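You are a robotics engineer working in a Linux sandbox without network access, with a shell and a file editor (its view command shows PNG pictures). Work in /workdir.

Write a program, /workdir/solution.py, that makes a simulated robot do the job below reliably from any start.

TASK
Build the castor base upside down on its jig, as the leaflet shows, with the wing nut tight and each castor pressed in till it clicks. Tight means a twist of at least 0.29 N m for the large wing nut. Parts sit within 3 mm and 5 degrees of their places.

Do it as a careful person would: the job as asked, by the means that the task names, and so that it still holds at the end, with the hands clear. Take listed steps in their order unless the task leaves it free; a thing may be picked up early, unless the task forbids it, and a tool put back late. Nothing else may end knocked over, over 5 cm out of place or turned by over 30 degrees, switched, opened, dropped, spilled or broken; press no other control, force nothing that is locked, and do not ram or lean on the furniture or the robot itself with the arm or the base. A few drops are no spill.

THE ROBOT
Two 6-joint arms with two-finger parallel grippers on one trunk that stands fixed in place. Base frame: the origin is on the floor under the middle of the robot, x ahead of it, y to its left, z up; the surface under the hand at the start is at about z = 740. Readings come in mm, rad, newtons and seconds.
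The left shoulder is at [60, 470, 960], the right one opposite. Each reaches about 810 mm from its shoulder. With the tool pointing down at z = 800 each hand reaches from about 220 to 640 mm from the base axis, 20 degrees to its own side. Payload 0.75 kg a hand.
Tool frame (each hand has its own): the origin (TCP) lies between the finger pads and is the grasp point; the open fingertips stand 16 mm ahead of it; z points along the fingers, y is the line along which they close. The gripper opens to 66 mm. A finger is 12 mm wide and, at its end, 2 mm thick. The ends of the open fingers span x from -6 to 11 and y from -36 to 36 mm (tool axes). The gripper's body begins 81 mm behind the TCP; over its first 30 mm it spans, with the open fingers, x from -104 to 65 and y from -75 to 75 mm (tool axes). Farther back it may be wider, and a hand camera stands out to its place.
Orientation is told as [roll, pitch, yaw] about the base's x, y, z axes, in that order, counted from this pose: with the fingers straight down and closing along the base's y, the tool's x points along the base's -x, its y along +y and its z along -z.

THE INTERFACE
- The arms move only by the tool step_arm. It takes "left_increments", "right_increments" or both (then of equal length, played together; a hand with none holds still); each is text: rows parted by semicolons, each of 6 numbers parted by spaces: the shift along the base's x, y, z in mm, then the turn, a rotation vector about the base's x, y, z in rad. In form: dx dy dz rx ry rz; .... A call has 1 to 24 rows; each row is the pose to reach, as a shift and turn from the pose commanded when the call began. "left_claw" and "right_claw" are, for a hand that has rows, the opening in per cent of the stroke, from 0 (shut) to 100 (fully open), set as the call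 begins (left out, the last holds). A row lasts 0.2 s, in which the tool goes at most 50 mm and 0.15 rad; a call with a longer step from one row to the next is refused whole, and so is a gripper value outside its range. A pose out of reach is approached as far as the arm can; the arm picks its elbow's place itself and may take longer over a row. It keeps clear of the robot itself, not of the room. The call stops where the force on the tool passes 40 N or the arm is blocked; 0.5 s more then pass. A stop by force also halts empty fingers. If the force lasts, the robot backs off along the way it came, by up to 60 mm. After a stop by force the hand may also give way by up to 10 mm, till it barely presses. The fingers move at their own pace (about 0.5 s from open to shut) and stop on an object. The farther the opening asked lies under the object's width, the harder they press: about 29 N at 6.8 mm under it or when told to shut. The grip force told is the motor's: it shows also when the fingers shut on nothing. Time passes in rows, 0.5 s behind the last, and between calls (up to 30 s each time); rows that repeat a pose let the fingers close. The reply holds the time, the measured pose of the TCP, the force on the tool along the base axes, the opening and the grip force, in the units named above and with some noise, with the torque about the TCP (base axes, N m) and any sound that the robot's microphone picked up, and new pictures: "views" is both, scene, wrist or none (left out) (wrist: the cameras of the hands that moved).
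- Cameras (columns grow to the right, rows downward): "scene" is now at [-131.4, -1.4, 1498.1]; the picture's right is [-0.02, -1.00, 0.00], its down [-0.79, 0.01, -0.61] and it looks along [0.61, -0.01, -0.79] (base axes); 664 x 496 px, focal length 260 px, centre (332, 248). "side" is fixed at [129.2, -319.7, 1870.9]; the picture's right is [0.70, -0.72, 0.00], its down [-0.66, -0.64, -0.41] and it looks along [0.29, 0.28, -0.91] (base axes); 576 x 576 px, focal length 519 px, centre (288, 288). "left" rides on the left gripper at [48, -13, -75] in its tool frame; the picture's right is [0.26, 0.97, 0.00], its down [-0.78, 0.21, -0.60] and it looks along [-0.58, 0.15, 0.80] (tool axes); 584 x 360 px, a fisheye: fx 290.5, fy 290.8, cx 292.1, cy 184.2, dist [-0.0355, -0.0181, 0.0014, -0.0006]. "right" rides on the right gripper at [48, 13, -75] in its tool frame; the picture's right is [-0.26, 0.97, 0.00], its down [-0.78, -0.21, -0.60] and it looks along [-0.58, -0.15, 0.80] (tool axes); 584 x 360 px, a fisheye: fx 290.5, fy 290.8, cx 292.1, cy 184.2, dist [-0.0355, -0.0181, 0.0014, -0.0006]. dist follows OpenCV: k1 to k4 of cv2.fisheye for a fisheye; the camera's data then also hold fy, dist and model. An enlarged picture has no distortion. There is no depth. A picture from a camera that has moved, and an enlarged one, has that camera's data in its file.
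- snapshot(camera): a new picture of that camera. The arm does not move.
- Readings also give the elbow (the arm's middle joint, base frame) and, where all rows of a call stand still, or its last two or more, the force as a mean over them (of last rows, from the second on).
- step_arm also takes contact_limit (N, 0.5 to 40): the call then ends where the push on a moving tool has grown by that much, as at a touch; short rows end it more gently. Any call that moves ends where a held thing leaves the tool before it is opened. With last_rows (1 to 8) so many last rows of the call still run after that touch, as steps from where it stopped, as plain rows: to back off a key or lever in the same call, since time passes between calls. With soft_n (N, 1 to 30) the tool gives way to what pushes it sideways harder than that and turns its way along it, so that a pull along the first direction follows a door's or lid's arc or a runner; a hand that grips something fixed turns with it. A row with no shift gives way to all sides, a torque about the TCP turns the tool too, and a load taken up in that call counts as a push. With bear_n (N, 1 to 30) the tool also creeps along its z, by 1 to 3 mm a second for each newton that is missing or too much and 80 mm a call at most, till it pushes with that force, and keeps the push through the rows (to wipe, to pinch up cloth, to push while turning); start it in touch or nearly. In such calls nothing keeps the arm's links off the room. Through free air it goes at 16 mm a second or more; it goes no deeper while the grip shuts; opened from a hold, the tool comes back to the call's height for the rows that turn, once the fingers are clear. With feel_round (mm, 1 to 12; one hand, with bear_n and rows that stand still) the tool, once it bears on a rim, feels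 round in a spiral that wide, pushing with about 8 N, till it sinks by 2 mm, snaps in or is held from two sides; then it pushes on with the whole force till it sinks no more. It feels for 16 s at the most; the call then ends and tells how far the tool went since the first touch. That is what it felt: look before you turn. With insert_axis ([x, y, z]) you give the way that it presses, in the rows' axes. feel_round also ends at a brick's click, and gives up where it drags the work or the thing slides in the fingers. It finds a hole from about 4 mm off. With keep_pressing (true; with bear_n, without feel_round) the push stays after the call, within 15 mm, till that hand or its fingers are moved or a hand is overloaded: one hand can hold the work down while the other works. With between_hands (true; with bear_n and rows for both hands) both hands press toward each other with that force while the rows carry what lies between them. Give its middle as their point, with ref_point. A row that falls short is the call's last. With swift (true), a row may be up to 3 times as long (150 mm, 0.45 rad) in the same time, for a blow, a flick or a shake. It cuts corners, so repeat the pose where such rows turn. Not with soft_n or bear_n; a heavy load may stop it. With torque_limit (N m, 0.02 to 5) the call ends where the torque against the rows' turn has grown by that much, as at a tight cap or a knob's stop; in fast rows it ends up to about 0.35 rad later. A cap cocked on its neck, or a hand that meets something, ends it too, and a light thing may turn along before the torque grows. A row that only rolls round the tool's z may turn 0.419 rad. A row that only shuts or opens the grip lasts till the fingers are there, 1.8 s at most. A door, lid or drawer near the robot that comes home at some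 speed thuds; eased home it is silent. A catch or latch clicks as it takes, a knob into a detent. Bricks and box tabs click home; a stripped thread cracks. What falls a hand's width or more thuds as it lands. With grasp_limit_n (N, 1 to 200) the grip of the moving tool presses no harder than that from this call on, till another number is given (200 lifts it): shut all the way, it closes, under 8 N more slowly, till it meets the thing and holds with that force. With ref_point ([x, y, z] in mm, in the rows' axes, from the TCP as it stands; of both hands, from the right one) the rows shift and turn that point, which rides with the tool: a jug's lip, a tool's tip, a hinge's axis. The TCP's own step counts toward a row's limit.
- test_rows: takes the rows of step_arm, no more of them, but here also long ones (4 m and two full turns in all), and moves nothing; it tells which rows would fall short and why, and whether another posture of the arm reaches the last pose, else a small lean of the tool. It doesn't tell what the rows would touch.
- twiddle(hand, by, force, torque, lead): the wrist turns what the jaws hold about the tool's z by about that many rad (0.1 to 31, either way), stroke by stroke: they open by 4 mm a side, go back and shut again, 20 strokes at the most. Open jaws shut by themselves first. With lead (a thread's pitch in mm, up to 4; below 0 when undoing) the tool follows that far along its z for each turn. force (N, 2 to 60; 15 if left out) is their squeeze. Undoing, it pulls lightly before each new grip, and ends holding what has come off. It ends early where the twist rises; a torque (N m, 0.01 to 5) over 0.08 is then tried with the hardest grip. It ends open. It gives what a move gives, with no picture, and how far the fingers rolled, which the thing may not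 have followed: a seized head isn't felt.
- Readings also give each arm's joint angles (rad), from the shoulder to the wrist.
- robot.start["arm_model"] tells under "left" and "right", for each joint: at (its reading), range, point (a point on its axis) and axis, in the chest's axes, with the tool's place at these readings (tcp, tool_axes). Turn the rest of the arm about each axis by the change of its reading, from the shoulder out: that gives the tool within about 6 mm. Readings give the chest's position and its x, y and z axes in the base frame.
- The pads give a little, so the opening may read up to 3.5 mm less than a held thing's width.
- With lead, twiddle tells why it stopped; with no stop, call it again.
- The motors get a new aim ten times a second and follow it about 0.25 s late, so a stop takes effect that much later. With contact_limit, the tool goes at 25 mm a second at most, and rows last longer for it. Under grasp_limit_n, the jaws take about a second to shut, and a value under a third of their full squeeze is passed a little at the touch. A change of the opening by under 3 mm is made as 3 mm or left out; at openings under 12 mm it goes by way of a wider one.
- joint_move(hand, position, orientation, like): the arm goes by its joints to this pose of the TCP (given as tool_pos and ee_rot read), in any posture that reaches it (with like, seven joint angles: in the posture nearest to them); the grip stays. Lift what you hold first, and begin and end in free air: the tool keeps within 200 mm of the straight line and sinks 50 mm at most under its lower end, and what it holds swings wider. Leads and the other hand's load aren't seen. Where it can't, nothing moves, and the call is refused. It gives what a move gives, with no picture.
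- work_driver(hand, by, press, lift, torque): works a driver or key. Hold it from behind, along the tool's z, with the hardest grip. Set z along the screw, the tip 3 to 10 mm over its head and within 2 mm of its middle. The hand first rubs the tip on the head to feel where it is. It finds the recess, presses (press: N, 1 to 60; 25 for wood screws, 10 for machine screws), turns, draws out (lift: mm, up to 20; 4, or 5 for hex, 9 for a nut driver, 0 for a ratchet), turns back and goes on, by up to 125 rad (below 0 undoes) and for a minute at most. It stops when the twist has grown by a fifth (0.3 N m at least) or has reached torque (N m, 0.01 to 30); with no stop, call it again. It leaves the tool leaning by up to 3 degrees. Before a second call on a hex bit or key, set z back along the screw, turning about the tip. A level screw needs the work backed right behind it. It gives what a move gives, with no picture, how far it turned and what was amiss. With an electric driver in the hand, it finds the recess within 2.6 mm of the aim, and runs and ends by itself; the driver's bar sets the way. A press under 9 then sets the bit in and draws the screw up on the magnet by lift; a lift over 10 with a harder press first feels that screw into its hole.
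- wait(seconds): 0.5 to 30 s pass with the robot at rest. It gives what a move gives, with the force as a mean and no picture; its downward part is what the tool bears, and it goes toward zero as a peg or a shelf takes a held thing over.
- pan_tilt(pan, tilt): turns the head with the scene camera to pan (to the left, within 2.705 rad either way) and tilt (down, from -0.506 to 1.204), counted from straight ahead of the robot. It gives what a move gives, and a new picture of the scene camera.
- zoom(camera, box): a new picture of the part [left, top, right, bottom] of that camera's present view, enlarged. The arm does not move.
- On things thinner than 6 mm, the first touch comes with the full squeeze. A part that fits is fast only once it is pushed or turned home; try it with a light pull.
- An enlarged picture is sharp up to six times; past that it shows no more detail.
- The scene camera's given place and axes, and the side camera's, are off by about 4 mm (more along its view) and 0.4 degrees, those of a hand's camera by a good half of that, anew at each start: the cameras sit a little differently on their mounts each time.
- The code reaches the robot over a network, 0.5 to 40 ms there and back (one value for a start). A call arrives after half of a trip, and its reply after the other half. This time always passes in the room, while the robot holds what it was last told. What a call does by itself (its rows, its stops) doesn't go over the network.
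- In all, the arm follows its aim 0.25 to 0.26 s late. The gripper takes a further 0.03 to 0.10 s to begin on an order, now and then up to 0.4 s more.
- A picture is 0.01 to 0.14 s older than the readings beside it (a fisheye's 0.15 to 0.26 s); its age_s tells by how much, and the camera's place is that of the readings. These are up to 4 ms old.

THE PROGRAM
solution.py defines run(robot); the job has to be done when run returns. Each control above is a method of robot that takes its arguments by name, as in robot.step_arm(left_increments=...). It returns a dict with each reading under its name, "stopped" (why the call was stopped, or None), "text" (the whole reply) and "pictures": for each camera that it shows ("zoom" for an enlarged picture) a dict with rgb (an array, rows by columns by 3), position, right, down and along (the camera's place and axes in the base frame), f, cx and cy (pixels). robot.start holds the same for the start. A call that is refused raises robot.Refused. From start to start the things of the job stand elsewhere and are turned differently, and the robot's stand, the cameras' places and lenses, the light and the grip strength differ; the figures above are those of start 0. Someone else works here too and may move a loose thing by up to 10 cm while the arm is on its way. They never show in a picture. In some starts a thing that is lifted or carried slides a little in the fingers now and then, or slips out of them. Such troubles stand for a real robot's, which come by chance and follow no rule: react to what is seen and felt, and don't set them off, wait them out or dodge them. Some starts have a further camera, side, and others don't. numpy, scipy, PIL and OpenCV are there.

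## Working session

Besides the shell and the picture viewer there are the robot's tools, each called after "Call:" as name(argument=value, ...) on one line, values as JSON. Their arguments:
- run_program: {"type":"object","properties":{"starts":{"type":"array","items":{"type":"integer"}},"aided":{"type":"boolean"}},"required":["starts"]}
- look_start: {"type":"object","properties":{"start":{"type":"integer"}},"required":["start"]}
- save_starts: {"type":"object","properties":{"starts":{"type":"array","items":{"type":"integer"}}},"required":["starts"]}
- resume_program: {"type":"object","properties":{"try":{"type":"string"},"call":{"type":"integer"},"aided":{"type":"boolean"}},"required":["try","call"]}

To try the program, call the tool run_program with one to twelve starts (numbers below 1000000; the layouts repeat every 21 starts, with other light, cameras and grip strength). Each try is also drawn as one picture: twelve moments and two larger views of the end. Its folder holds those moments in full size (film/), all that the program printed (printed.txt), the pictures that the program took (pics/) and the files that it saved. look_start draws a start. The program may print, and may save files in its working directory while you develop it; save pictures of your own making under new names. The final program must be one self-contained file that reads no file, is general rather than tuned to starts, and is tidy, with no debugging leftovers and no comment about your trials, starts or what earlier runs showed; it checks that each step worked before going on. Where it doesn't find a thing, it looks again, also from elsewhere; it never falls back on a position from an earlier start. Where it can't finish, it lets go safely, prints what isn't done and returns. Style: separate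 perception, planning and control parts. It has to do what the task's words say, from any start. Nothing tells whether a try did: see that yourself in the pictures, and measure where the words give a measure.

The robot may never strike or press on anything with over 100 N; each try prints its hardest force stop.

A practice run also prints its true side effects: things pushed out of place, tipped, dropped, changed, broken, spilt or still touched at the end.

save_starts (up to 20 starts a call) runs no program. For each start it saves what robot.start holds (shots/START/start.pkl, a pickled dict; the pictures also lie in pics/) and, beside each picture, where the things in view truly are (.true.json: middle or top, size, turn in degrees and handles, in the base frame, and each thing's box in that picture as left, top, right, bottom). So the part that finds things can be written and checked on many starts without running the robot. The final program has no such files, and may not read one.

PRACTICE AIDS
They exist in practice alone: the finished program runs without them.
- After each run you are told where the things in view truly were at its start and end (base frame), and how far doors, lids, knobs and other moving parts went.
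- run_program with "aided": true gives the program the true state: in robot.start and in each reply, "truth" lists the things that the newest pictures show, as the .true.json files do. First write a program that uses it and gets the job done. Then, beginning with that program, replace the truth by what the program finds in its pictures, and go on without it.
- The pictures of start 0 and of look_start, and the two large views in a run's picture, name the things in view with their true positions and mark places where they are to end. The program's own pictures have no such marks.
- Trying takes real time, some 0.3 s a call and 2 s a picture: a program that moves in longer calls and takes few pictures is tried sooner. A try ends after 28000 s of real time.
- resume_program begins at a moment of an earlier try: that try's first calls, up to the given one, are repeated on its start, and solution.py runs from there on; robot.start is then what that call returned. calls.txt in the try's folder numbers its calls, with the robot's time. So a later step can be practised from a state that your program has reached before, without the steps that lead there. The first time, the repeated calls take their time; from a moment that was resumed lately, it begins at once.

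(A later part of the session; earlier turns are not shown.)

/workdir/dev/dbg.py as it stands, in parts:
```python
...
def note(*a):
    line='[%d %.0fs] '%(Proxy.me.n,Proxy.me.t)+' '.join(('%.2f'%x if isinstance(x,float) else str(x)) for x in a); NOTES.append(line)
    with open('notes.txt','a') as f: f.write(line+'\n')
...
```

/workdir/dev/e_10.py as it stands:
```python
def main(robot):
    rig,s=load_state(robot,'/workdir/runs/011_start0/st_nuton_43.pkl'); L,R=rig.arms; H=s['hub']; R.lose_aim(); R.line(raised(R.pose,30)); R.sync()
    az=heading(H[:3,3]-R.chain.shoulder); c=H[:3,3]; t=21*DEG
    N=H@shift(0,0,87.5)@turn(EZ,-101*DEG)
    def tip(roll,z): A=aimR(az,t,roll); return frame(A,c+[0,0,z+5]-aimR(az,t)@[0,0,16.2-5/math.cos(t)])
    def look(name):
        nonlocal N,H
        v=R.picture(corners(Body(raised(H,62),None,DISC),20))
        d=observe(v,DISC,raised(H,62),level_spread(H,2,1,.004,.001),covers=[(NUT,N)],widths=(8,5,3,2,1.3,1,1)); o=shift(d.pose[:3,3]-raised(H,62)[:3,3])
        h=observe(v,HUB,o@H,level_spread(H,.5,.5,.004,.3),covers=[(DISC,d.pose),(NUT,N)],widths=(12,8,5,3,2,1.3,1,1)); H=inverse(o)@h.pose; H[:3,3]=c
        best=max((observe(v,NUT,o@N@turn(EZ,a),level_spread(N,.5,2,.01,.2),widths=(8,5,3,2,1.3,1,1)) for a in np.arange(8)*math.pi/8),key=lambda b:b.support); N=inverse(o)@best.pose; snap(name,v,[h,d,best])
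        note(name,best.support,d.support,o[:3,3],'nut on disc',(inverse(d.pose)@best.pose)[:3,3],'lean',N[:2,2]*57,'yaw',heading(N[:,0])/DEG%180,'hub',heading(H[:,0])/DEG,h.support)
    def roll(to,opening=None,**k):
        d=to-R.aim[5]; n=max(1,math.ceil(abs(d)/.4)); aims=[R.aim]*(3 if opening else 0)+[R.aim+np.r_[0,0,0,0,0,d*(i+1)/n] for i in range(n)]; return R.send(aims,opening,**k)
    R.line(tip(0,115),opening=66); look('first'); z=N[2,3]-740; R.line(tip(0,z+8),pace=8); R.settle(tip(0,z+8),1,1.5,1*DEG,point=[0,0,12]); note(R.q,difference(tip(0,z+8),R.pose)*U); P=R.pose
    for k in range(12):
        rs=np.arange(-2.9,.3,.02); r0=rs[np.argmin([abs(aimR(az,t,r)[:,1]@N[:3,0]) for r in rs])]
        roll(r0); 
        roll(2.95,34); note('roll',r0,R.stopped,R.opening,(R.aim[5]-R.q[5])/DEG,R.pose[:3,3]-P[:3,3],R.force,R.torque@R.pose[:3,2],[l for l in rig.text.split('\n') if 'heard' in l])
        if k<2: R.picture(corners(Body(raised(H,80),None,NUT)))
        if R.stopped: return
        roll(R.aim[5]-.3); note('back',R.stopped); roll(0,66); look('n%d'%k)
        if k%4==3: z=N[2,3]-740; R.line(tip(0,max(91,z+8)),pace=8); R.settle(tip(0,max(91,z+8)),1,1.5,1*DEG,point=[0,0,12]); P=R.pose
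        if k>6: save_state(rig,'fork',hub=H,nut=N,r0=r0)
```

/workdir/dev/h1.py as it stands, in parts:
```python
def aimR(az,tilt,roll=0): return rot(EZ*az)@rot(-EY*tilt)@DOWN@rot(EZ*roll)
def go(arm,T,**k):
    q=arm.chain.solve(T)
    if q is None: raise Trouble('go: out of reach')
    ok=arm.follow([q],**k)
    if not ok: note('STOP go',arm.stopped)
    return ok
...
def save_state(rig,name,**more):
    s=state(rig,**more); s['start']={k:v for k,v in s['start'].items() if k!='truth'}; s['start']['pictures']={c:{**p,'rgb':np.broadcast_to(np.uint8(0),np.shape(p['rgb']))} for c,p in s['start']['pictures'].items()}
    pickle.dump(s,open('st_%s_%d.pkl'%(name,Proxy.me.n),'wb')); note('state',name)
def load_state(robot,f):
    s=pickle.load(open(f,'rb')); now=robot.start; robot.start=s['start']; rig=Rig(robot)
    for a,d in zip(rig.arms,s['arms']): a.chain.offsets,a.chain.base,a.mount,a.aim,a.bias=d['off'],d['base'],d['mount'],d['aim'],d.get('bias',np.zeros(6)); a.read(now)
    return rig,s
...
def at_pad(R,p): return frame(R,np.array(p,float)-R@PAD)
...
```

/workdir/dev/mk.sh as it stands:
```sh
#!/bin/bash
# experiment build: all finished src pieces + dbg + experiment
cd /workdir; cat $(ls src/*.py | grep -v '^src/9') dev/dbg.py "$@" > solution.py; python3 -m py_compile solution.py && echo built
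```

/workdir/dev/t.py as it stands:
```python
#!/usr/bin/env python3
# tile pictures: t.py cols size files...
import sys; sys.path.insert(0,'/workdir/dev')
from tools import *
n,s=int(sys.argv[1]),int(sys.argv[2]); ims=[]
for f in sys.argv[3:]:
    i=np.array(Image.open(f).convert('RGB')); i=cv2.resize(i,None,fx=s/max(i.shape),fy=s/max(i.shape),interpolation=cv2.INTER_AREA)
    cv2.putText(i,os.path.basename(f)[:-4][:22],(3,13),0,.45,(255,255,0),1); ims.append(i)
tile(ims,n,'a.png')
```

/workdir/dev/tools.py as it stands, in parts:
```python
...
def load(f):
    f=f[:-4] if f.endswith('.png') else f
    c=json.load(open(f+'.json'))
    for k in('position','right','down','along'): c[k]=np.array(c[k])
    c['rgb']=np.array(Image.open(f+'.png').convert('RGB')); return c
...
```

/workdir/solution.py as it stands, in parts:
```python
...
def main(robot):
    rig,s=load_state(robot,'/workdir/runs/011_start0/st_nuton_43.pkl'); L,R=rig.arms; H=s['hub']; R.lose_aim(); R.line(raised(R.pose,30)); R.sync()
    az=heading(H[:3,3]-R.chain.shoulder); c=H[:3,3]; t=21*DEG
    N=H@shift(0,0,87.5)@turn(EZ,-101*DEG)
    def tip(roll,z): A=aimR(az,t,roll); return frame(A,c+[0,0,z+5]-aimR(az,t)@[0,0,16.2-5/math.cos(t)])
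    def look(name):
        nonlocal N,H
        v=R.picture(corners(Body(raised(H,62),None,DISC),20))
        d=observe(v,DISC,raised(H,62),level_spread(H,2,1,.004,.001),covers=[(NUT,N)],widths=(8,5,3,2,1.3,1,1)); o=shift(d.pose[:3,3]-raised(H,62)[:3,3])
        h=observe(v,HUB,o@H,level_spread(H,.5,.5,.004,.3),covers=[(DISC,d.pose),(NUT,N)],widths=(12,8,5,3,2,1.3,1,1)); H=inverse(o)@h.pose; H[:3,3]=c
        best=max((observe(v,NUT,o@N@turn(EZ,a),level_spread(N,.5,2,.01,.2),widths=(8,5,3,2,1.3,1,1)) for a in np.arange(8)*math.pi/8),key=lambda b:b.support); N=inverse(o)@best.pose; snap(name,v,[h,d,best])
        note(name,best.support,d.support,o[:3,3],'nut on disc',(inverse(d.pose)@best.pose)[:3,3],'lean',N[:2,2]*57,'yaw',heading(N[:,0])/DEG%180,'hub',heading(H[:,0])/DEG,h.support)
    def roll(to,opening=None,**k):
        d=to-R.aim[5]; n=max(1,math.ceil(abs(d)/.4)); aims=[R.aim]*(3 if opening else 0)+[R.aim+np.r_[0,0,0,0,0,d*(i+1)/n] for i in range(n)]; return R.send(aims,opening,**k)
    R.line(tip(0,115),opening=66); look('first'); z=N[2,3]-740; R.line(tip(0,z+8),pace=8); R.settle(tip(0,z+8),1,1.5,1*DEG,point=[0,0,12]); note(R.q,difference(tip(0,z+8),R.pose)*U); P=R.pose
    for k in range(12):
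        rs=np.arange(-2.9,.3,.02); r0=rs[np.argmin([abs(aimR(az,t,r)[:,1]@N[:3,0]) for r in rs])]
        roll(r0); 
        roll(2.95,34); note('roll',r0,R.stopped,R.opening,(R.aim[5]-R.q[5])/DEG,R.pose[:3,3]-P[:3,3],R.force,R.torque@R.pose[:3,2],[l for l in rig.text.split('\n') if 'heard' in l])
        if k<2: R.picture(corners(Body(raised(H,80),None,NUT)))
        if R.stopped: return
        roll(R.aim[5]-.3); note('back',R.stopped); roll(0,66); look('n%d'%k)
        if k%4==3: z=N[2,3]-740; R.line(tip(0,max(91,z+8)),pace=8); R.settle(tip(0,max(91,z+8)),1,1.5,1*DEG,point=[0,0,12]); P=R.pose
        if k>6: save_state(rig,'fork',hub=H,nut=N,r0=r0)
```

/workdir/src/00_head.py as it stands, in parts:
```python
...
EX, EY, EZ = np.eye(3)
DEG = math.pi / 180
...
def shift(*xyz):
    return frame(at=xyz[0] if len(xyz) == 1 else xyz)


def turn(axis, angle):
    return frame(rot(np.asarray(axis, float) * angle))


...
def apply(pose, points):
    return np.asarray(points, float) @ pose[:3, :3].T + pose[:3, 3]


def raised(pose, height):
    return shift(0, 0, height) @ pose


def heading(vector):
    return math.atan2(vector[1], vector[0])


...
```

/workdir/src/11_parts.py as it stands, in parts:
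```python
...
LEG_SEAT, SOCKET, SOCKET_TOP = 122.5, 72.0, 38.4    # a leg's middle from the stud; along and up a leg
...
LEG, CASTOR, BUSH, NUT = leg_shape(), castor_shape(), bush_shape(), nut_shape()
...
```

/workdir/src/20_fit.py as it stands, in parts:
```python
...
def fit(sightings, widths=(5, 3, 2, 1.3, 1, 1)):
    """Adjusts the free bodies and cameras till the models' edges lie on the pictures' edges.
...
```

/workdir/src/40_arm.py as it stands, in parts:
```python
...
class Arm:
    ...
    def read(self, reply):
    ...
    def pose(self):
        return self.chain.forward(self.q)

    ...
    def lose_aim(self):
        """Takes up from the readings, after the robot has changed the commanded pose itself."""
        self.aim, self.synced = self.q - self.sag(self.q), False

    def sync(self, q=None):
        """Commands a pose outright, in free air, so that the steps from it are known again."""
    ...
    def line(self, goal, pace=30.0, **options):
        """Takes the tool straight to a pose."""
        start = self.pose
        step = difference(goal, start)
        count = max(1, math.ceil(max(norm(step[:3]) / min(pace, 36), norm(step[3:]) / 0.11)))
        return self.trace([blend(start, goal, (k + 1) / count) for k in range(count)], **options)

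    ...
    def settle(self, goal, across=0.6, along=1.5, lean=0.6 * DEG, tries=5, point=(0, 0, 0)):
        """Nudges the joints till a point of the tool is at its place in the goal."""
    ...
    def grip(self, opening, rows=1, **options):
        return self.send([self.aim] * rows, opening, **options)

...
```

```bash
cd /workdir; R=runs/019_start0; cat $R/notes.txt; cat $R/printed.txt; python3 dev/t.py 5 330 $R/s0*.jpg $(ls $R/pics/*zoom.png | tail -15 | sed -n '2p;4p')
```

```text
[4 172s] first 0.73 0.69 [1.57 0.71 1.49] nut on disc [-0.31 -0.07 25.39] lean [0.26 0.52] yaw 80.21 hub 0.70 0.77
[8 176s] [0.82 0.99 0.72 0.03 1.09 0.02] [ 0.07  0.59  0.56  0.39 -0.4  -0.19]
[10 180s] roll -0.60 False 34.40 2.26 [-5.67 14.5   6.36] [ 9.2 12.9 -4. ] -0.30 []
[12 180s] back False
[14 183s] n0 0.76 0.64 [1.   0.64 1.31] nut on disc [-0.74 -0.17 25.29] lean [-0.49  0.76] yaw 173.85 hub 4.56 0.73
[16 189s] roll -2.16 False 34.40 1.23 [-0.42  1.38  9.21] [-3.1 -4.3  7.8] -0.12 []
[18 190s] back False
[20 192s] n1 0.73 0.64 [2.42 0.79 1.98] nut on disc [-0.36 -0.31 24.13] lean [-1.05  0.75] yaw 123.23 hub 3.02 0.77
[22 198s] roll -1.34 False 34.20 0.67 [ 1.44 -0.81  6.79] [-5.1 -6.2 -0.2] -0.05 []
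[23 198s] back False
[25 202s] n2 0.75 0.68 [1.59 0.93 1.43] nut on disc [-0.23 -0.21 23.33] lean [-1.28  0.64] yaw 118.10 hub 2.66 0.76
[27 207s] roll -1.24 False 34.40 1.18 [-0.73  0.97  7.71] [ 0.  -0.3  7.5] -0.15 []
[28 207s] back False
[30 210s] n3 0.74 0.69 [1.76 0.92 1.71] nut on disc [-0.21 -0.34 22.77] lean [-1.33  0.31] yaw 122.14 hub 0.13 0.77
[34 217s] roll -1.32 False 34.70 1.44 [-3.09  9.72  5.36] [5.5 7.9 5.6] -0.17 []
[35 218s] back False
[37 221s] n4 0.73 0.65 [0.45 0.11 1.49] nut on disc [-0.18 -0.49 22.18] lean [-0.52 -0.54] yaw 132.61 hub -3.65 0.75
[39 226s] roll -1.48 False 34.70 0.99 [-0.29  3.43  1.55] [3.6 4.8 4.9] -0.16 []
[40 227s] back False
[42 230s] n5 0.75 0.62 [ 1.85 -0.18  1.87] nut on disc [-0.25  0.22 20.91] lean [-1.13  0.06] yaw 117.45 hub -0.02 0.71
[44 235s] roll -1.24 False 34.70 1.23 [-1.85  2.68  7.62] [-6.6 -5.5  9. ] -0.16 []
[45 236s] back False
[47 238s] n6 0.74 0.66 [1.79 0.44 2.88] nut on disc [-0.24 -0.13 20.37] lean [-1.46  0.51] yaw 123.15 hub 0.20 0.79
[49 244s] roll -1.34 False 35.00 1.37 [-0.39  0.29  6.92] [-6.4 -7.8 12.1] -0.19 []
[50 244s] back False
[52 247s] n7 0.72 0.65 [2.15 0.02 1.55] nut on disc [-0.32 -0.24 19.8 ] lean [-1.54  0.74] yaw 120.94 hub -1.20 0.76
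[55 250s] state fork
[57 255s] roll -1.30 False 34.70 0.99 [-3.46  8.81  5.67] [1.2 3.2 3.2] -0.16 []
[58 256s] back False
[60 258s] n8 0.71 0.64 [1.55 0.16 1.61] nut on disc [-0.13 -0.46 19.33] lean [-1.07 -0.24] yaw 135.14 hub -4.87 0.75
[60 258s] state fork
[62 264s] roll -1.52 False 33.90 0.33 [ 1.68 -1.07  0.23] [3.9 3.6 0.1] -0.07 []
[63 264s] back False
[65 267s] n9 0.74 0.67 [1.24 0.86 1.61] nut on disc [-0.25  0.14 18.09] lean [-1.31  0.12] yaw 116.38 hub -3.13 0.76
[65 267s] state fork
[67 272s] roll -1.22 False 36.40 4.70 [-1.42  1.09  6.85] [-3.3 -5.2  9. ] -0.69 []
[68 273s] back False
[70 276s] n10 0.70 0.67 [ 1.71 -1.27  1.3 ] nut on disc [-0.53  0.56 17.88] lean [-1.37  0.17] yaw 131.04 hub -5.68 0.66
[70 276s] state fork
[72 281s] roll -1.46 False 33.30 0.59 [ 26.61 -22.84   7.68] [ 0.6 -6.1  2.8] -0.04 []
[73 282s] back False
[75 283s] n11 0.74 0.72 [-0.44  0.31  2.41] nut on disc [-0.3   0.56 16.96] lean [-0.84  0.31] yaw 86.13 hub -13.55 0.70
[82 295s] state fork
```

View /workdir/viz/a.png

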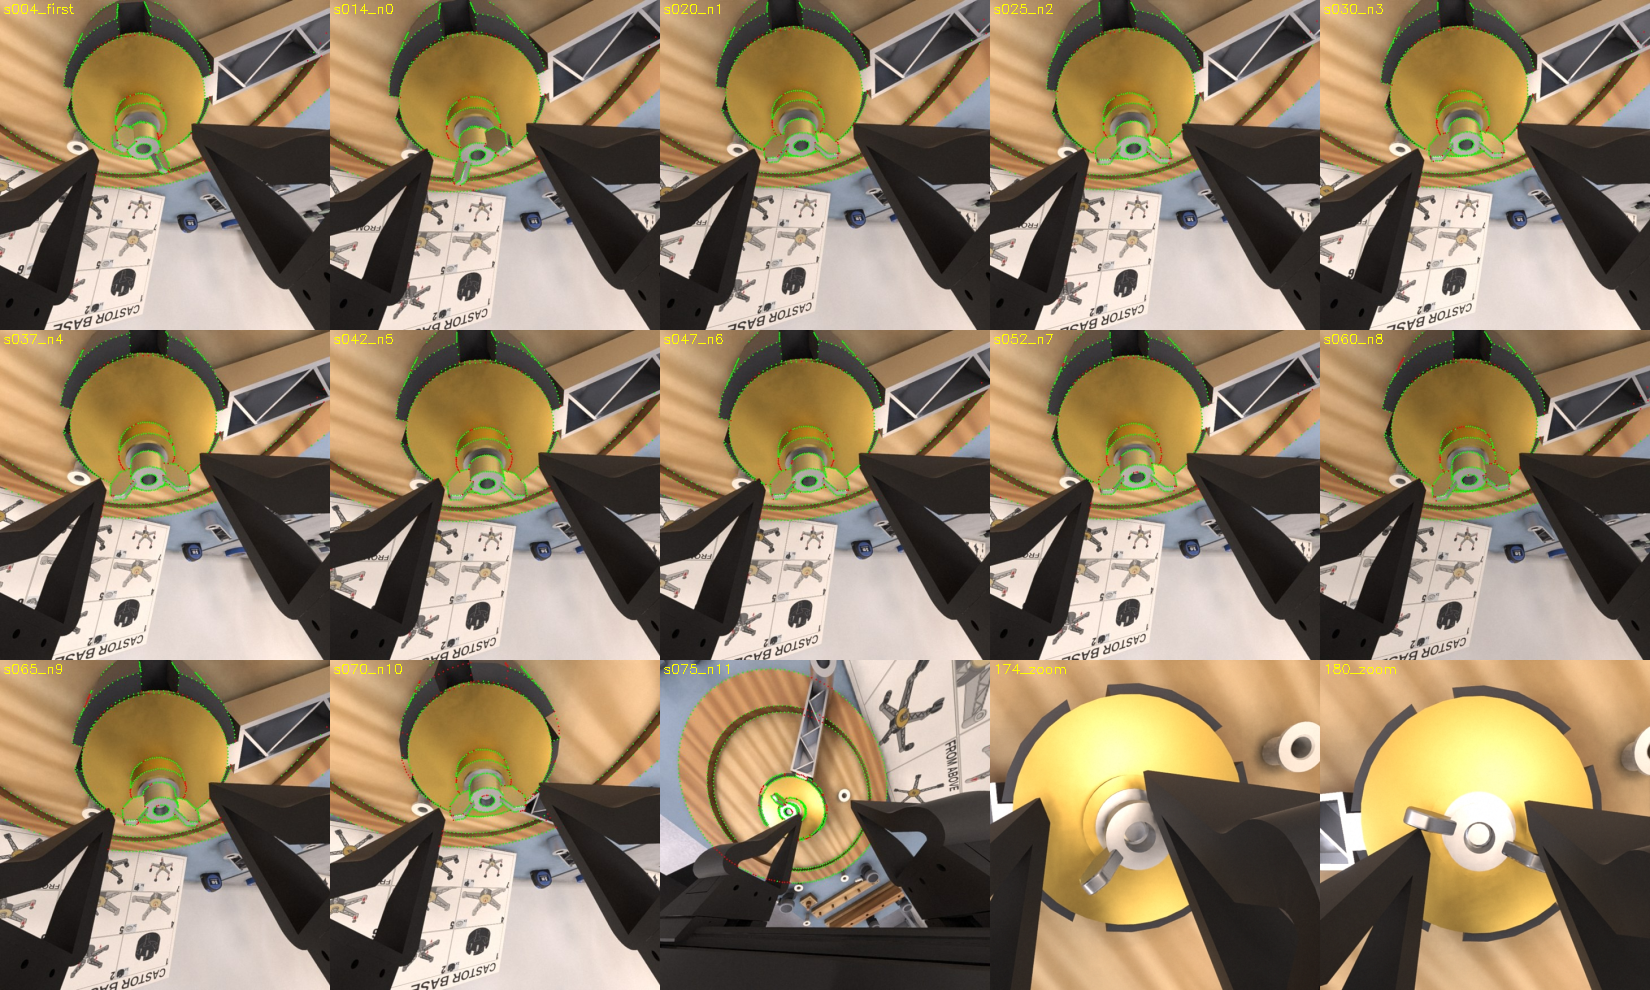

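```bash
cd /workdir
python3 - <<'EOF'
s=open('dev/e_10.py').read()
i=s.index("    for k in range(12):")
s=s[:i]+'''    def start():
        rs=np.arange(-2.9,.3,.02); return rs[np.argmin([abs(aimR(az,t,r)[:,1]@N[:3,0]) for r in rs])]
    def say(n): note(n,R.stopped,R.opening,R.squeeze,'lag',(R.aim[5]-R.q[5])/DEG,R.pose[:3,3]-P[:3,3],R.force,R.torque@R.pose[:3,2],R.torque[2],[l for l in rig.text.split('\\n') if 'heard' in l])
    for k in range(12):
        roll(start()); roll(2.95,26); say('roll')
        if R.stopped: return
        roll(R.aim[5]-.2); roll(0,66); look('n%d'%k)
        if k==4: R.line(tip(0,91),pace=8); R.settle(tip(0,91),1,1.5,1*DEG,point=[0,0,12]); P=R.pose
        if N[2,3]-740<81.2: break
    save_state(rig,'fork',hub=H,nut=N)
    leg=H@turn(EZ,144*DEG)@shift(LEG_SEAT,0,22); L.sync(); a=heading(leg[:3,0]); T=at_pad(aimR(a+math.pi,0),apply(leg,[45,0,18])); go(L,raised(T,80),opening=60); L.line(T); L.grip(0,3); note('hold',L.opening,L.force); PL=L.pose
    for k in range(2):
        roll(start()); R.grip(24,3); big=False
        while R.aim[5]<2.8:
            lag=(R.aim[5]-R.q[5])/DEG
            if lag>15: big=True; break
            roll(R.aim[5]+(.2 if lag<1.5 else .1)); say('%.2f %.2f'%(R.aim[5],R.q[5])); note('   left',L.pose[:3,3]-PL[:3,3])
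            if R.stopped: return
        roll(R.q[5]-.15); roll(0,66); look('t%d'%k)
        if big: break
    L.grip(60,2); L.line(raised(L.pose,60)); R.line(raised(R.pose,50))
'''
open('dev/e_11.py','w').write(s)
EOF
dev/mk.sh dev/h1.py dev/e_11.py
```

```text
built
```

Call:
resume_program(try="011_start0", call=133)

```text
start 0: the program ran to its end; ended at 271 s after 72 calls; force stops 1, the hardest at 40 N; side effects: sb disc is still touched; sb nut is still touched; picture: runs/020_start0/film.png
truly, at the start (base frame, mm): stool leg middle [405.0, 237.0, 760.0], turned 5.0 degrees; castor bush middle [279.0, -311.0, 752.0], turned 180.0 degrees; stool leg middle [338.0, 379.0, 760.0], turned -111.0 degrees; castor bush middle [358.0, -165.0, 752.0], turned -89.0 degrees; stool leg middle [452.0, 390.0, 760.0], turned 89.0 degrees; castor bush middle [290.0, -134.0, 750.0], turned -36.0 degrees; stool leg middle [514.0, 373.0, 760.0], turned 90.0 degrees; castor bush middle [597.0, -15.0, 764.0], turned 129.0 degrees; stool leg middle [646.0, 360.0, 760.0], turned -109.0 degrees; castor bush middle [484.0, -227.0, 752.0], turned 160.0 degrees; clamp disc middle [670.0, -269.0, 748.0], turned -97.0 degrees; clamp washer middle [330.0, -250.0, 763.0], turned -90.0 degrees; stool castor middle [293.0, -167.0, 761.0], turned 28.0 degrees; stool castor middle [663.0, -341.0, 761.0], turned -1.0 degrees; stool castor middle [448.0, -515.0, 761.0], turned 132.0 degrees; stool castor middle [536.0, -255.0, 761.0], turned 74.0 degrees
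truly, at the end (base frame, mm): stool leg middle [411.0, 98.0, 782.0], turned 138.0 degrees; castor bush middle [279.0, -311.0, 752.0], turned 180.0 degrees; stool leg middle [338.0, 379.0, 760.0], turned -111.0 degrees; castor bush middle [358.0, -165.0, 752.0], turned -89.0 degrees; stool leg middle [452.0, 390.0, 760.0], turned 89.0 degrees; castor bush middle [290.0, -134.0, 750.0], turned -36.0 degrees; stool leg middle [514.0, 373.0, 760.0], turned 90.0 degrees; castor bush middle [597.0, -15.0, 764.0], turned 129.0 degrees; stool leg middle [646.0, 360.0, 760.0], turned -109.0 degrees; castor bush middle [484.0, -227.0, 752.0], turned 160.0 degrees; clamp disc middle [501.0, 16.0, 810.0], turned -119.0 degrees; clamp washer middle [501.0, 14.0, 819.0], turned 114.0 degrees; stool castor middle [293.0, -167.0, 761.0], turned 28.0 degrees; stool castor middle [669.0, -364.0, 761.0], turned -1.0 degrees; stool castor middle [448.0, -515.0, 761.0], turned 132.0 degrees; stool castor middle [536.0, -255.0, 761.0], turned 74.0 degrees
```

```bash
cd /workdir; R=runs/020_start0; cat $R/notes.txt | cut -c1-200; cat $R/printed.txt
```

```text
[4 172s] first 0.74 0.69 [1.45 0.75 1.41] nut on disc [-0.24 -0.01 25.35] lean [0.25 0.39] yaw 80.37 hub 0.78 0.76
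[10 177s] [0.82 0.99 0.72 0.02 1.1  0.03] [ 0.86  0.69  0.    0.61 -0.4   0.1 ]
[12 181s] roll False 26.60 1.50 lag 1.44 [-0.47  3.12  4.04] [ 0.9  1.8 -2.9] -0.14 0.11 []
[15 186s] n0 0.72 0.64 [ 1.39 -0.29  1.52] nut on disc [-0.32  0.16 24.62] lean [-0.18  0.13] yaw 107.70 hub 0.35 0.78
[17 190s] roll False 26.00 0.20 lag 0.23 [-1.75  2.79  8.05] [0.5 1.5 2.3] -0.02 0.00 []
[20 194s] n1 0.74 0.67 [2.22 0.47 1.97] nut on disc [-0.48  0.19 23.99] lean [-0.68  0.26] yaw 117.21 hub 2.40 0.80
[22 199s] roll False 25.80 0.30 lag 0.29 [-1.86  3.4   6.66] [-1.4 -0.4  1.3] -0.05 0.03 []
[25 203s] n2 0.75 0.69 [1.39 0.07 1.35] nut on disc [-0.36 -0.26 23.57] lean [-0.43 -0.15] yaw 113.17 hub -1.67 0.77
[27 208s] roll False 26.30 1.10 lag 0.44 [-0.62  1.4   7.45] [-0.9  0.2  6. ] -0.11 0.07 []
[30 212s] n3 0.74 0.68 [2.15 0.42 1.76] nut on disc [-0.65  0.26 22.65] lean [-1.21 -0.07] yaw 118.71 hub 1.72 0.79
[32 217s] roll False 25.20 0.10 lag -0.19 [ 18.48 -19.34   2.64] [-1.9 -7.6 -1.7] 0.01 -0.05 []
[35 220s] n4 0.76 0.69 [ 0.19  0.7  -0.01] nut on disc [-0.39 -0.27 22.35] lean [-0.86  0.22] yaw 18.86 hub -0.36 0.77
[40 230s] roll False 26.60 1.90 lag 0.37 [-1.67  3.2   2.83] [3.1 3.3 7.8] -0.11 0.05 []
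[43 233s] n5 0.76 0.57 [0.21 0.3  1.49] nut on disc [ 0.   -0.16 21.11] lean [-1.45  0.58] yaw 110.38 hub -0.14 0.74
[45 238s] roll False 26.30 1.90 lag 0.78 [-1.67  3.2   1.22] [4.3 5.8 6.5] -0.17 0.09 []
[48 242s] n6 0.77 0.64 [0.54 0.23 3.29] nut on disc [ 0.13 -0.19 20.2 ] lean [-1.4   0.66] yaw 107.94 hub -1.51 0.78
[50 246s] roll False 26.00 0.80 lag 0.49 [-1.56  2.68  0.7 ] [-1.  -2.4 -0.5] -0.10 0.09 []
[53 250s] n7 0.76 0.65 [ 0.24 -0.1   1.68] nut on disc [ 0.12 -0.07 19.4 ] lean [-1.51  0.79] yaw 107.89 hub -1.28 0.78
[53 250s] state fork
[57 258s] hold 0.00 [-7.3  7.7 31.5]
[60 261s] 0.06 0.02 False 36.10 29.30 lag 2.21 [ -4.6   -5.67 -21.2 ] [-5.2 -4.3  5.1] -0.54 0.46 []
[60 261s]    left [ 0.69 -1.51  2.25]
[61 262s] 0.16 0.11 False 36.10 28.90 lag 3.19 [ -5.2   -5.46 -20.78] [-9.4 -7.   0.4] -0.68 0.38 []
[61 262s]    left [ 2.66 -0.64  3.33]
[62 262s] 0.26 0.19 False 36.40 28.60 lag 4.29 [ -5.51  -4.96 -20.47] [-3.   0.7  6.2] -0.88 0.50 []
[62 262s]    left [4.54 0.05 4.42]
[63 263s] 0.36 0.28 False 36.70 28.90 lag 4.66 [ -6.02  -4.25 -20.05] [-6.7 -4.7  3. ] -0.94 0.52 []
[63 263s]    left [6.52 0.44 5.7 ]
[64 264s] 0.46 0.37 False 36.70 29.40 lag 5.23 [ -6.65  -3.56 -19.45] [-4.1 -4.   4.1] -1.05 0.57 []
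[64 264s]    left [8.1  0.52 7.17]
[65 265s] 0.56 0.47 False 36.70 29.10 lag 5.39 [ -6.87  -2.75 -18.73] [-3.8  0.   4. ] -1.09 0.59 []
[65 265s]    left [10.17  0.5   8.74]
[66 266s] 0.66 0.56 False 37.00 28.60 lag 5.87 [ -7.37  -2.25 -18.13] [-4.8 -2.8  2.6] -1.11 0.57 []
[66 266s]    left [11.76  0.48 10.31]
[67 266s] 0.76 0.65 False 37.00 29.00 lag 6.26 [ -7.98  -1.44 -18.1 ] [-8.4 -5.   2.6] -1.26 0.69 []
[67 266s]    left [13.15  0.76 11.4 ]
[68 267s] 0.86 0.79 False 36.40 28.20 lag 4.35 [ -8.98  -0.58 -17.24] [-8.6 -3.6  6.4] -0.99 0.55 []
[68 267s]    left [13.95 -0.05 13.57]
[69 268s] 0.96 0.95 False 33.30 26.20 lag 0.66 [ -8.75  -1.22 -16.2 ] [-9.9 -7.  10.7] -0.32 0.11 []
[69 268s]    left [10.81 -2.23 13.47]
[70 268s] 1.16 1.12 False 30.00 15.90 lag 2.40 [-11.29   0.47 -15.89] [-7.4 -3.1  6.3] -0.58 0.28 []
[70 268s]    left [10.72 -2.52 13.97]
[71 270s] 1.26 1.23 False 27.70 11.50 lag 1.69 [-13.63   2.46 -16.27] [-8.3 -4.   7.2] -0.53 0.27 []
[71 270s]    left [11.01 -2.42 14.07]
[72 271s] 1.36 1.37 stopped in row 1 (right hand): the held thing left the tool; the commanded pose is now the measured one 24.40 2.20 lag -0.34 [-15.65   4.72 -15.7 ] [-4.3 -4.7 -3. ] 0.07 -0.03 []
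[72 271s]    left [ 9.84 -3.42 14.07]
```

```bash
cd /workdir; python3 - <<'EOF'
s=open('dev/e_11.py').read()
s=s.replace("load_state(robot,'/workdir/runs/011_start0/st_nuton_43.pkl'); L,R=rig.arms; H=s['hub']; R.lose_aim(); R.line(raised(R.pose,30)); R.sync()","load_state(robot,'/workdir/runs/020_start0/st_fork_53.pkl'); L,R=rig.arms; H=s['hub']")
s=s.replace("N=H@shift(0,0,87.5)@turn(EZ,-101*DEG)","N=s['nut']; P=R.pose")
i=s.index("    R.line(tip(0,115)"); j=s.index("    def start():"); s=s[:i]+s[j:]
i=s.index("    for k in range(12):"); j=s.index("    leg=H@"); s=s[:i]+s[j:]
s=s.replace("T=at_pad(aimR(a+math.pi,0),apply(leg,[45,0,18]))","T=at_pad(aimR(a+math.pi,25*DEG,math.pi*.97),apply(leg,[70,0,22]))").replace("R.grip(24,3)","R.grip(25,3)").replace("for k in range(2):","for k in range(3):")
s=s.replace("; note('   left',L.pose[:3,3]-PL[:3,3])","").replace("R.torque[2],","R.torque[2],L.pose[:3,3]-P2[:3,3],").replace("PL=L.pose","P2=L.pose").replace("(.2 if lag<1.5 else .1)","(.3 if lag<1.5 else .12)")
open('dev/e_12.py','w').write(s)
EOF
dev/mk.sh dev/h1.py dev/e_12.py; grep -n "^186\|^ *186" runs/020_start0/calls.txt | cut -c1-100
```

```text
built
186:186 249.9 s zoom
```

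Call:
resume_program(try="020_start0", call=186)

```text
start 0: the program ran to its end; ended at 258 s after 3 calls; force stops 0; side effects: none; picture: runs/021_start0/film.png
truly, at the start (base frame, mm): stool leg middle [405.0, 237.0, 760.0], turned 5.0 degrees; castor bush middle [279.0, -311.0, 752.0], turned 180.0 degrees; stool leg middle [338.0, 379.0, 760.0], turned -111.0 degrees; castor bush middle [358.0, -165.0, 752.0], turned -89.0 degrees; stool leg middle [452.0, 390.0, 760.0], turned 89.0 degrees; castor bush middle [290.0, -134.0, 750.0], turned -36.0 degrees; stool leg middle [514.0, 373.0, 760.0], turned 90.0 degrees; castor bush middle [597.0, -15.0, 764.0], turned 129.0 degrees; stool leg middle [646.0, 360.0, 760.0], turned -109.0 degrees; castor bush middle [484.0, -227.0, 752.0], turned 160.0 degrees; clamp disc middle [670.0, -269.0, 748.0], turned -97.0 degrees; clamp washer middle [330.0, -250.0, 763.0], turned -90.0 degrees; stool castor middle [293.0, -167.0, 761.0], turned 28.0 degrees; stool castor middle [663.0, -341.0, 761.0], turned -1.0 degrees; stool castor middle [448.0, -515.0, 761.0], turned 132.0 degrees; stool castor middle [536.0, -255.0, 761.0], turned 74.0 degrees
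truly, at the end (base frame, mm): stool leg middle [408.0, 97.0, 782.0], turned 139.0 degrees; castor bush middle [279.0, -311.0, 752.0], turned 180.0 degrees; stool leg middle [338.0, 379.0, 760.0], turned -111.0 degrees; castor bush middle [358.0, -165.0, 752.0], turned -89.0 degrees; stool leg middle [452.0, 390.0, 760.0], turned 89.0 degrees; castor bush middle [290.0, -134.0, 750.0], turned -36.0 degrees; stool leg middle [514.0, 373.0, 760.0], turned 90.0 degrees; castor bush middle [597.0, -15.0, 764.0], turned 129.0 degrees; stool leg middle [646.0, 360.0, 760.0], turned -109.0 degrees; castor bush middle [484.0, -227.0, 752.0], turned 160.0 degrees; clamp disc middle [500.0, 15.0, 810.0], turned -74.0 degrees; clamp washer middle [499.0, 15.0, 819.0], turned 161.0 degrees; stool castor middle [293.0, -167.0, 761.0], turned 28.0 degrees; stool castor middle [669.0, -364.0, 761.0], turned -1.0 degrees; stool castor middle [448.0, -515.0, 761.0], turned 132.0 degrees; stool castor middle [536.0, -255.0, 761.0], turned 74.0 degrees
 975, in run
    try: main(Proxy(robot))
         ~~~~^^^^^^^^^^^^^^
  File "solution.py", line 1059, in main
    leg=H@turn(EZ,144*DEG)@shift(LEG_SEAT,0,22); L.sync(); a=heading(leg[:3,0]); T=at_pad(aimR(a+math.pi,25*DEG,math.pi*.97),apply(leg,[70,0,22])); go(L,raised(T,80),opening=60); L.line(T); L.grip(0,3); note('hold',L.opening,L.force); P2=L.pose
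                                                                                                                                                                                   ~~~~~~^^^
  File "solution.py", line 867, in line
    return self.trace([blend(start, goal, (k + 1) / count) for k in range(count)], **options)
           ~~~~~~~~~~^^^^^^^^^^^^^^^^^^^^^^^^^^^^^^^^^^^^^^^^^^^^^^^^^^^^^^^^^^^^^^^^^^^^^^^^
  File "solution.py", line 872, in trace
    raise Trouble("a move is out of reach")
<run_path>.Trouble: a move is out of reach
```

```bash
cd /workdir; sed -i 's/aimR(a+math.pi,25\*DEG,math.pi\*.97)/aimR(a+math.pi,16*DEG,0)/' dev/e_12.py; dev/mk.sh dev/h1.py dev/e_12.py
```

```text
built
```

Call:
resume_program(try="020_start0", call=186)

```text
start 0: the program ran to its end; ended at 263 s after 10 calls; force stops 0; side effects: sb leg0 is still touched; sb washer is still touched; picture: runs/022_start0/film.png
truly, at the start (base frame, mm): stool leg middle [405.0, 237.0, 760.0], turned 5.0 degrees; castor bush middle [279.0, -311.0, 752.0], turned 180.0 degrees; stool leg middle [338.0, 379.0, 760.0], turned -111.0 degrees; castor bush middle [358.0, -165.0, 752.0], turned -89.0 degrees; stool leg middle [452.0, 390.0, 760.0], turned 89.0 degrees; castor bush middle [290.0, -134.0, 750.0], turned -36.0 degrees; stool leg middle [514.0, 373.0, 760.0], turned 90.0 degrees; castor bush middle [597.0, -15.0, 764.0], turned 129.0 degrees; stool leg middle [646.0, 360.0, 760.0], turned -109.0 degrees; castor bush middle [484.0, -227.0, 752.0], turned 160.0 degrees; clamp disc middle [670.0, -269.0, 748.0], turned -97.0 degrees; clamp washer middle [330.0, -250.0, 763.0], turned -90.0 degrees; stool castor middle [293.0, -167.0, 761.0],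 turned 28.0 degrees; stool castor middle [663.0, -341.0, 761.0], turned -1.0 degrees; stool castor middle [448.0, -515.0, 761.0], turned 132.0 degrees; stool castor middle [536.0, -255.0, 761.0], turned 74.0 degrees
truly, at the end (base frame, mm): stool leg middle [405.0, 91.0, 782.0], turned 142.0 degrees; castor bush middle [279.0, -311.0, 752.0], turned 180.0 degrees; stool leg middle [338.0, 379.0, 760.0], turned -111.0 degrees; castor bush middle [358.0, -165.0, 752.0], turned -89.0 degrees; stool leg middle [452.0, 390.0, 760.0], turned 89.0 degrees; castor bush middle [290.0, -134.0, 750.0], turned -36.0 degrees; stool leg middle [514.0, 373.0, 760.0], turned 90.0 degrees; castor bush middle [597.0, -15.0, 764.0], turned 129.0 degrees; stool leg middle [646.0, 360.0, 760.0], turned -109.0 degrees; castor bush middle [484.0, -227.0, 752.0], turned 160.0 degrees; clamp disc middle [501.0, 15.0, 810.0], turned -71.0 degrees; clamp washer middle [500.0, 15.0, 819.0], turned 164.0 degrees; stool castor middle [293.0, -167.0, 761.0], turned 28.0 degrees; stool castor middle [669.0, -364.0, 761.0], turned -1.0 degrees; stool castor middle [448.0, -515.0, 761.0], turned 132.0 degrees; stool castor middle [536.0, -255.0, 761.0], turned 74.0 degrees
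```

```bash
cd /workdir; R=runs/022_start0; cat $R/notes.txt | cut -c1-200; cat $R/printed.txt
```

```text
[4 257s] hold 33.60 [0.8 0.8 7.1]
[7 260s] -0.78 -0.78 False 25.20 0.10 lag -0.15 [1.59 0.03 0.92] [0.3 1.1 0.1] 0.03 -0.02 [-0.   -0.01 -0.01] []
[8 261s] -0.48 -0.49 False 25.50 0.50 lag 0.51 [ 1.7  -0.18  0.71] [-2.5 -3.4 -0.3] -0.04 0.04 [-0.   -0.01 -0.01] []
[9 262s] -0.18 -0.18 False 25.50 0.60 lag 0.11 [ 2.9  -0.46  0.92] [-0.4 -0.6 -0.6] -0.09 0.07 [-0.1  -0.01 -0.  ] []
[10 263s] -0.10 -0.10 stopped in row 1 (right hand): the held thing left the tool; the commanded pose is now the measured one 26.00 0.10 lag -0.34 [ 0.98 -1.38 -4.4 ] [4.9 5.1 2.4] -0.02 0.01 [-0.06  
```

```bash
cd /workdir; sed -i 's/R.grip(25,3)/R.grip(19,3)/; s/(.3 if lag<1.5 else .12)/(.25 if lag<2 else .12)/' dev/e_12.py; dev/mk.sh dev/h1.py dev/e_12.py
```

```text
built
```

Call:
resume_program(try="020_start0", call=186)

```text
start 0: the program ran to its end; ended at 269 s after 17 calls; force stops 1, the hardest at 43 N; side effects: sb leg0 is still touched; sb nut is still touched; picture: runs/023_start0/film.png
truly, at the start (base frame, mm): stool leg middle [405.0, 237.0, 760.0], turned 5.0 degrees; castor bush middle [279.0, -311.0, 752.0], turned 180.0 degrees; stool leg middle [338.0, 379.0, 760.0], turned -111.0 degrees; castor bush middle [358.0, -165.0, 752.0], turned -89.0 degrees; stool leg middle [452.0, 390.0, 760.0], turned 89.0 degrees; castor bush middle [290.0, -134.0, 750.0], turned -36.0 degrees; stool leg middle [514.0, 373.0, 760.0], turned 90.0 degrees; castor bush middle [597.0, -15.0, 764.0], turned 129.0 degrees; stool leg middle [646.0, 360.0, 760.0], turned -109.0 degrees; castor bush middle [484.0, -227.0, 752.0], turned 160.0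 degrees; clamp disc middle [670.0, -269.0, 748.0], turned -97.0 degrees; clamp washer middle [330.0, -250.0, 763.0], turned -90.0 degrees; stool castor middle [293.0, -167.0, 761.0], turned 28.0 degrees; stool castor middle [663.0, -341.0, 761.0], turned -1.0 degrees; stool castor middle [448.0, -515.0, 761.0], turned 132.0 degrees; stool castor middle [536.0, -255.0, 761.0], turned 74.0 degrees
truly, at the end (base frame, mm): stool leg middle [408.0, 95.0, 782.0], turned 140.0 degrees; castor bush middle [279.0, -311.0, 752.0], turned 180.0 degrees; stool leg middle [338.0, 379.0, 760.0], turned -111.0 degrees; castor bush middle [358.0, -165.0, 752.0], turned -89.0 degrees; stool leg middle [452.0, 390.0, 760.0], turned 89.0 degrees; castor bush middle [290.0, -134.0, 750.0], turned -36.0 degrees; stool leg middle [514.0, 373.0, 760.0], turned 90.0 degrees; castor bush middle [597.0, -15.0, 764.0], turned 129.0 degrees; stool leg middle [646.0, 360.0, 760.0], turned -109.0 degrees; castor bush middle [484.0, -227.0, 752.0], turned 160.0 degrees; clamp disc middle [501.0, 16.0, 810.0], turned -73.0 degrees; clamp washer middle [500.0, 15.0, 819.0], turned 162.0 degrees; stool castor middle [293.0, -167.0, 761.0], turned 28.0 degrees; stool castor middle [669.0, -364.0, 761.0], turned -1.0 degrees; stool castor middle [448.0, -515.0, 761.0], turned 132.0 degrees; stool castor middle [536.0, -255.0, 761.0], turned 74.0 degrees
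```

```bash
cd /workdir; R=runs/023_start0; cat $R/notes.txt | cut -c1-200; cat $R/printed.txt
```

```text
[4 257s] hold 0.00 [0.1 0.4 1.1]
[7 260s] -0.83 -0.84 False 23.50 16.50 lag 0.49 [1.32 0.2  2.29] [-1.5 -2.1 -0.1] -0.06 0.06 [-0.13 -0.1  -0.01] []
[8 261s] -0.58 -0.58 False 23.00 15.40 lag 0.07 [1.49 0.12 2.21] [4.8 4.4 4.5] -0.02 0.05 [-0.13 -0.1  -0.01] []
[9 262s] -0.33 -0.33 False 22.40 13.70 lag -0.02 [ 1.31 -0.3   2.8 ] [-1.   0.1  0.5] -0.01 0.04 [-0.22 -0.2  -0.01] []
[10 263s] -0.08 -0.09 False 22.10 12.40 lag 0.30 [ 1.42 -0.19  2.7 ] [ 0.1 -0.1  1.1] -0.06 0.05 [-0.22 -0.2  -0.01] []
[11 264s] 0.17 0.16 False 22.10 11.80 lag 0.43 [ 1.39 -0.17  2.33] [1.8 1.9 2.8] -0.12 0.09 [-0.32 -0.2  -0.01] []
[12 264s] 0.42 0.41 False 22.40 13.50 lag 0.69 [ 1.21 -0.69  2.41] [2.2 1.5 3.4] -0.13 0.06 [-0.32 -0.3  -0.01] []
[13 265s] 0.67 0.66 False 22.70 14.50 lag 0.40 [ 1.01 -0.69  2.52] [-2.3 -3.4  0.8] -0.12 0.07 [-0.32 -0.3  -0.01] []
[14 266s] 0.92 0.91 False 23.00 15.00 lag 0.40 [ 0.82 -0.8   2.81] [-2.5 -3.9  0.9] -0.06 0.03 [-0.42 -0.3  -0.02] []
[15 267s] 1.17 1.16 False 23.00 14.80 lag 0.70 [ 0.93 -0.6   3.4 ] [-4.2 -4.3  1.4] -0.09 0.03 [-0.42 -0.4  -0.01] []
[16 267s] 1.42 1.41 False 23.00 14.90 lag 0.41 [ 0.93 -0.6   3.5 ] [-4.7 -4.1  1.4] -0.07 0.03 [-0.42 -0.3  -0.01] []
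[17 269s] 1.67 1.67 stopped in row 1 (right hand): the held thing left the tool; the commanded pose is now the measured one 18.50 1.60 lag -0.34 [-1.13 -0.74  4.98] [-4.3 -4.1  0.6] -0.02 0.02 [-0.42 
```

```bash
cd /workdir; python3 - <<'EOF'
import pickle
for run in('022','023'):
  L=pickle.load(open(f'/workdir/runs/{run}_start0/log.pkl','rb'))
  for l in L[:5]:
    r=l['reply']; a=l['args']; print(run,l['n'],l['name'],{k:(v if len(str(v))<60 else (len(v.split(';')),v.split(';')[-1]) if isinstance(v,str) else '') for k,v in a.items()},r['t'],r['stopped'],r['left_tool_pos'],r['left_ee_rot'],r['left_grip_width'],r['left_ft_force'],r['right_tool_pos'])
EOF
python3 dev/t.py 2 800 runs/022_start0/film/$(ls runs/022_start0/film | tail -1) runs/023_start0/film/$(ls runs/023_start0/film | tail -1); ls runs/023_start0/film
```

```text
022 1 joint_move {'hand': 'left', 'position': [332.9572897110202, 545.7612931115465, 1090.5584468501172], 'orientation': '', 'like': ''} 250.7 None [333.2, 545.9, 1086.1] [-0.031, -0.037, 0.314] 49.8 [-0.4, -0.1, 0.0] [496.2, 7.8, 842.0]
022 2 step_arm {'left_claw': 90.9090909090909, 'left_increments': (15, ' 11.5408 -417.7173 -219.4552 -0.0446 -0.2561 -0.9181')} 254.2 None [341.5, 127.9, 867.9] [-0.035, -0.299, -0.611] 59.9 [0.4, -0.5, 1.1] [496.5, 7.9, 842.2]
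022 3 step_arm {'left_increments': (5, ' 3.8559 2.2436 -79.0030 0.0025 -0.0002 0.0108')} 255.7 None [346.3, 131.1, 788.6] [-0.033, -0.293, -0.6] 59.9 [0.0, 0.5, 1.5] [496.6, 7.9, 842.3]
022 4 step_arm {'left_claw': 0.0, 'left_increments': (3, ' 0.0000 0.0000 0.0000 0.0000 0.0000 0.0000')} 257.1 None [347.1, 131.8, 788.5] [-0.031, -0.295, -0.6] 33.6 [0.8, 0.8, 7.1] [496.7, 7.9, 842.3]
022 5 step_arm {'right_increments': (3, ' 0.0000 0.0000 0.0000 -0.2476 -0.3059 1.0058')} 258.4 None [347.1, 131.8, 788.5] [-0.031, -0.295, -0.6] 33.6 [-0.4, 0.8, 7.0] [497.1, 7.5, 839.9]
023 1 joint_move {'hand': 'left', 'position': [332.9572897110202, 545.7612931115465, 1090.5584468501172], 'orientation': '', 'like': ''} 250.7 None [333.2, 545.9, 1086.1] [-0.031, -0.037, 0.314] 49.8 [-0.4, -0.1, 0.0] [496.2, 7.8, 842.0]
023 2 step_arm {'left_claw': 90.9090909090909, 'left_increments': (15, ' 11.5408 -417.7173 -219.4552 -0.0446 -0.2561 -0.9181')} 254.2 None [342.1, 128.3, 868.3] [-0.033, -0.295, -0.606] 59.9 [0.5, -0.5, 1.0] [496.5, 7.9, 842.2]
023 3 step_arm {'left_increments': (5, ' 3.4940 2.0828 -79.1056 0.0004 -0.0015 0.0079')} 255.5 stopped in row 5 (left hand): the force on the tool passed its limit at 43 N (the readings are from after the stop); the commanded pose is now the measured one [348.2, 127.1, 819.4] [-0.044, -0.319, -0.593] 59.9 [-1.7, 2.2, 5.5] [496.4, 6.9, 842.1]
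023 4 step_arm {'left_claw': 0.0, 'left_increments': (3, ' 0.0000 0.0000 0.0000 0.0000 0.0000 0.0000')} 257.1 None [348.2, 128.0, 819.6] [-0.042, -0.316, -0.59] 0.0 [0.1, 0.4, 1.1] [496.8, 7.7, 843.7]
023 5 step_arm {'right_increments': (3, ' 0.0000 0.0000 0.0000 -0.2476 -0.3059 1.0058')} 258.2 None [348.1, 128.0, 819.6] [-0.042, -0.316, -0.59] 0.0 [1.0, -0.3, -0.5] [497.0, 7.9, 843.3]
00_250s.png
01_250s.png
02_250s.png
03_264s.png
04_264s.png
05_264s.png
06_264s.png
07_264s.png
08_264s.png
09_269s.png
10_269s.png
11_269s.png
```

View /workdir/viz/a.png

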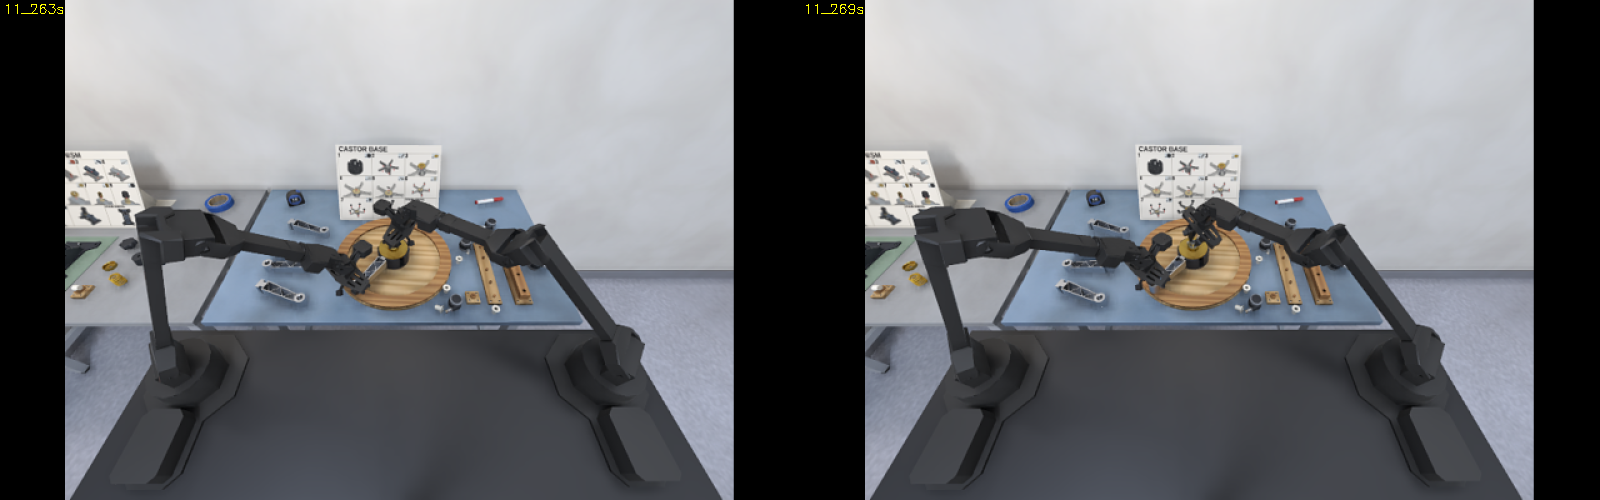

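```bash
cd /workdir; sed -i 's/R.grip(19,3)/R.grip(26,3)/; s/leg=H@turn(EZ,144\*DEG)/leg=H@turn(EZ,140.5*DEG)/; s/if R.stopped: return/if R.stopped: note("resync"); R.sync(np.r_[Q0[:5],R.q[5]+.1])/; s/P2=L.pose/P2=L.pose; R.line(tip(0,87),pace=8); R.settle(tip(0,87),1,1.5,1*DEG,point=[0,0,12]); P=R.pose; Q0=R.q/' dev/e_12.py; dev/mk.sh dev/h1.py dev/e_12.py
```

```text
built
```

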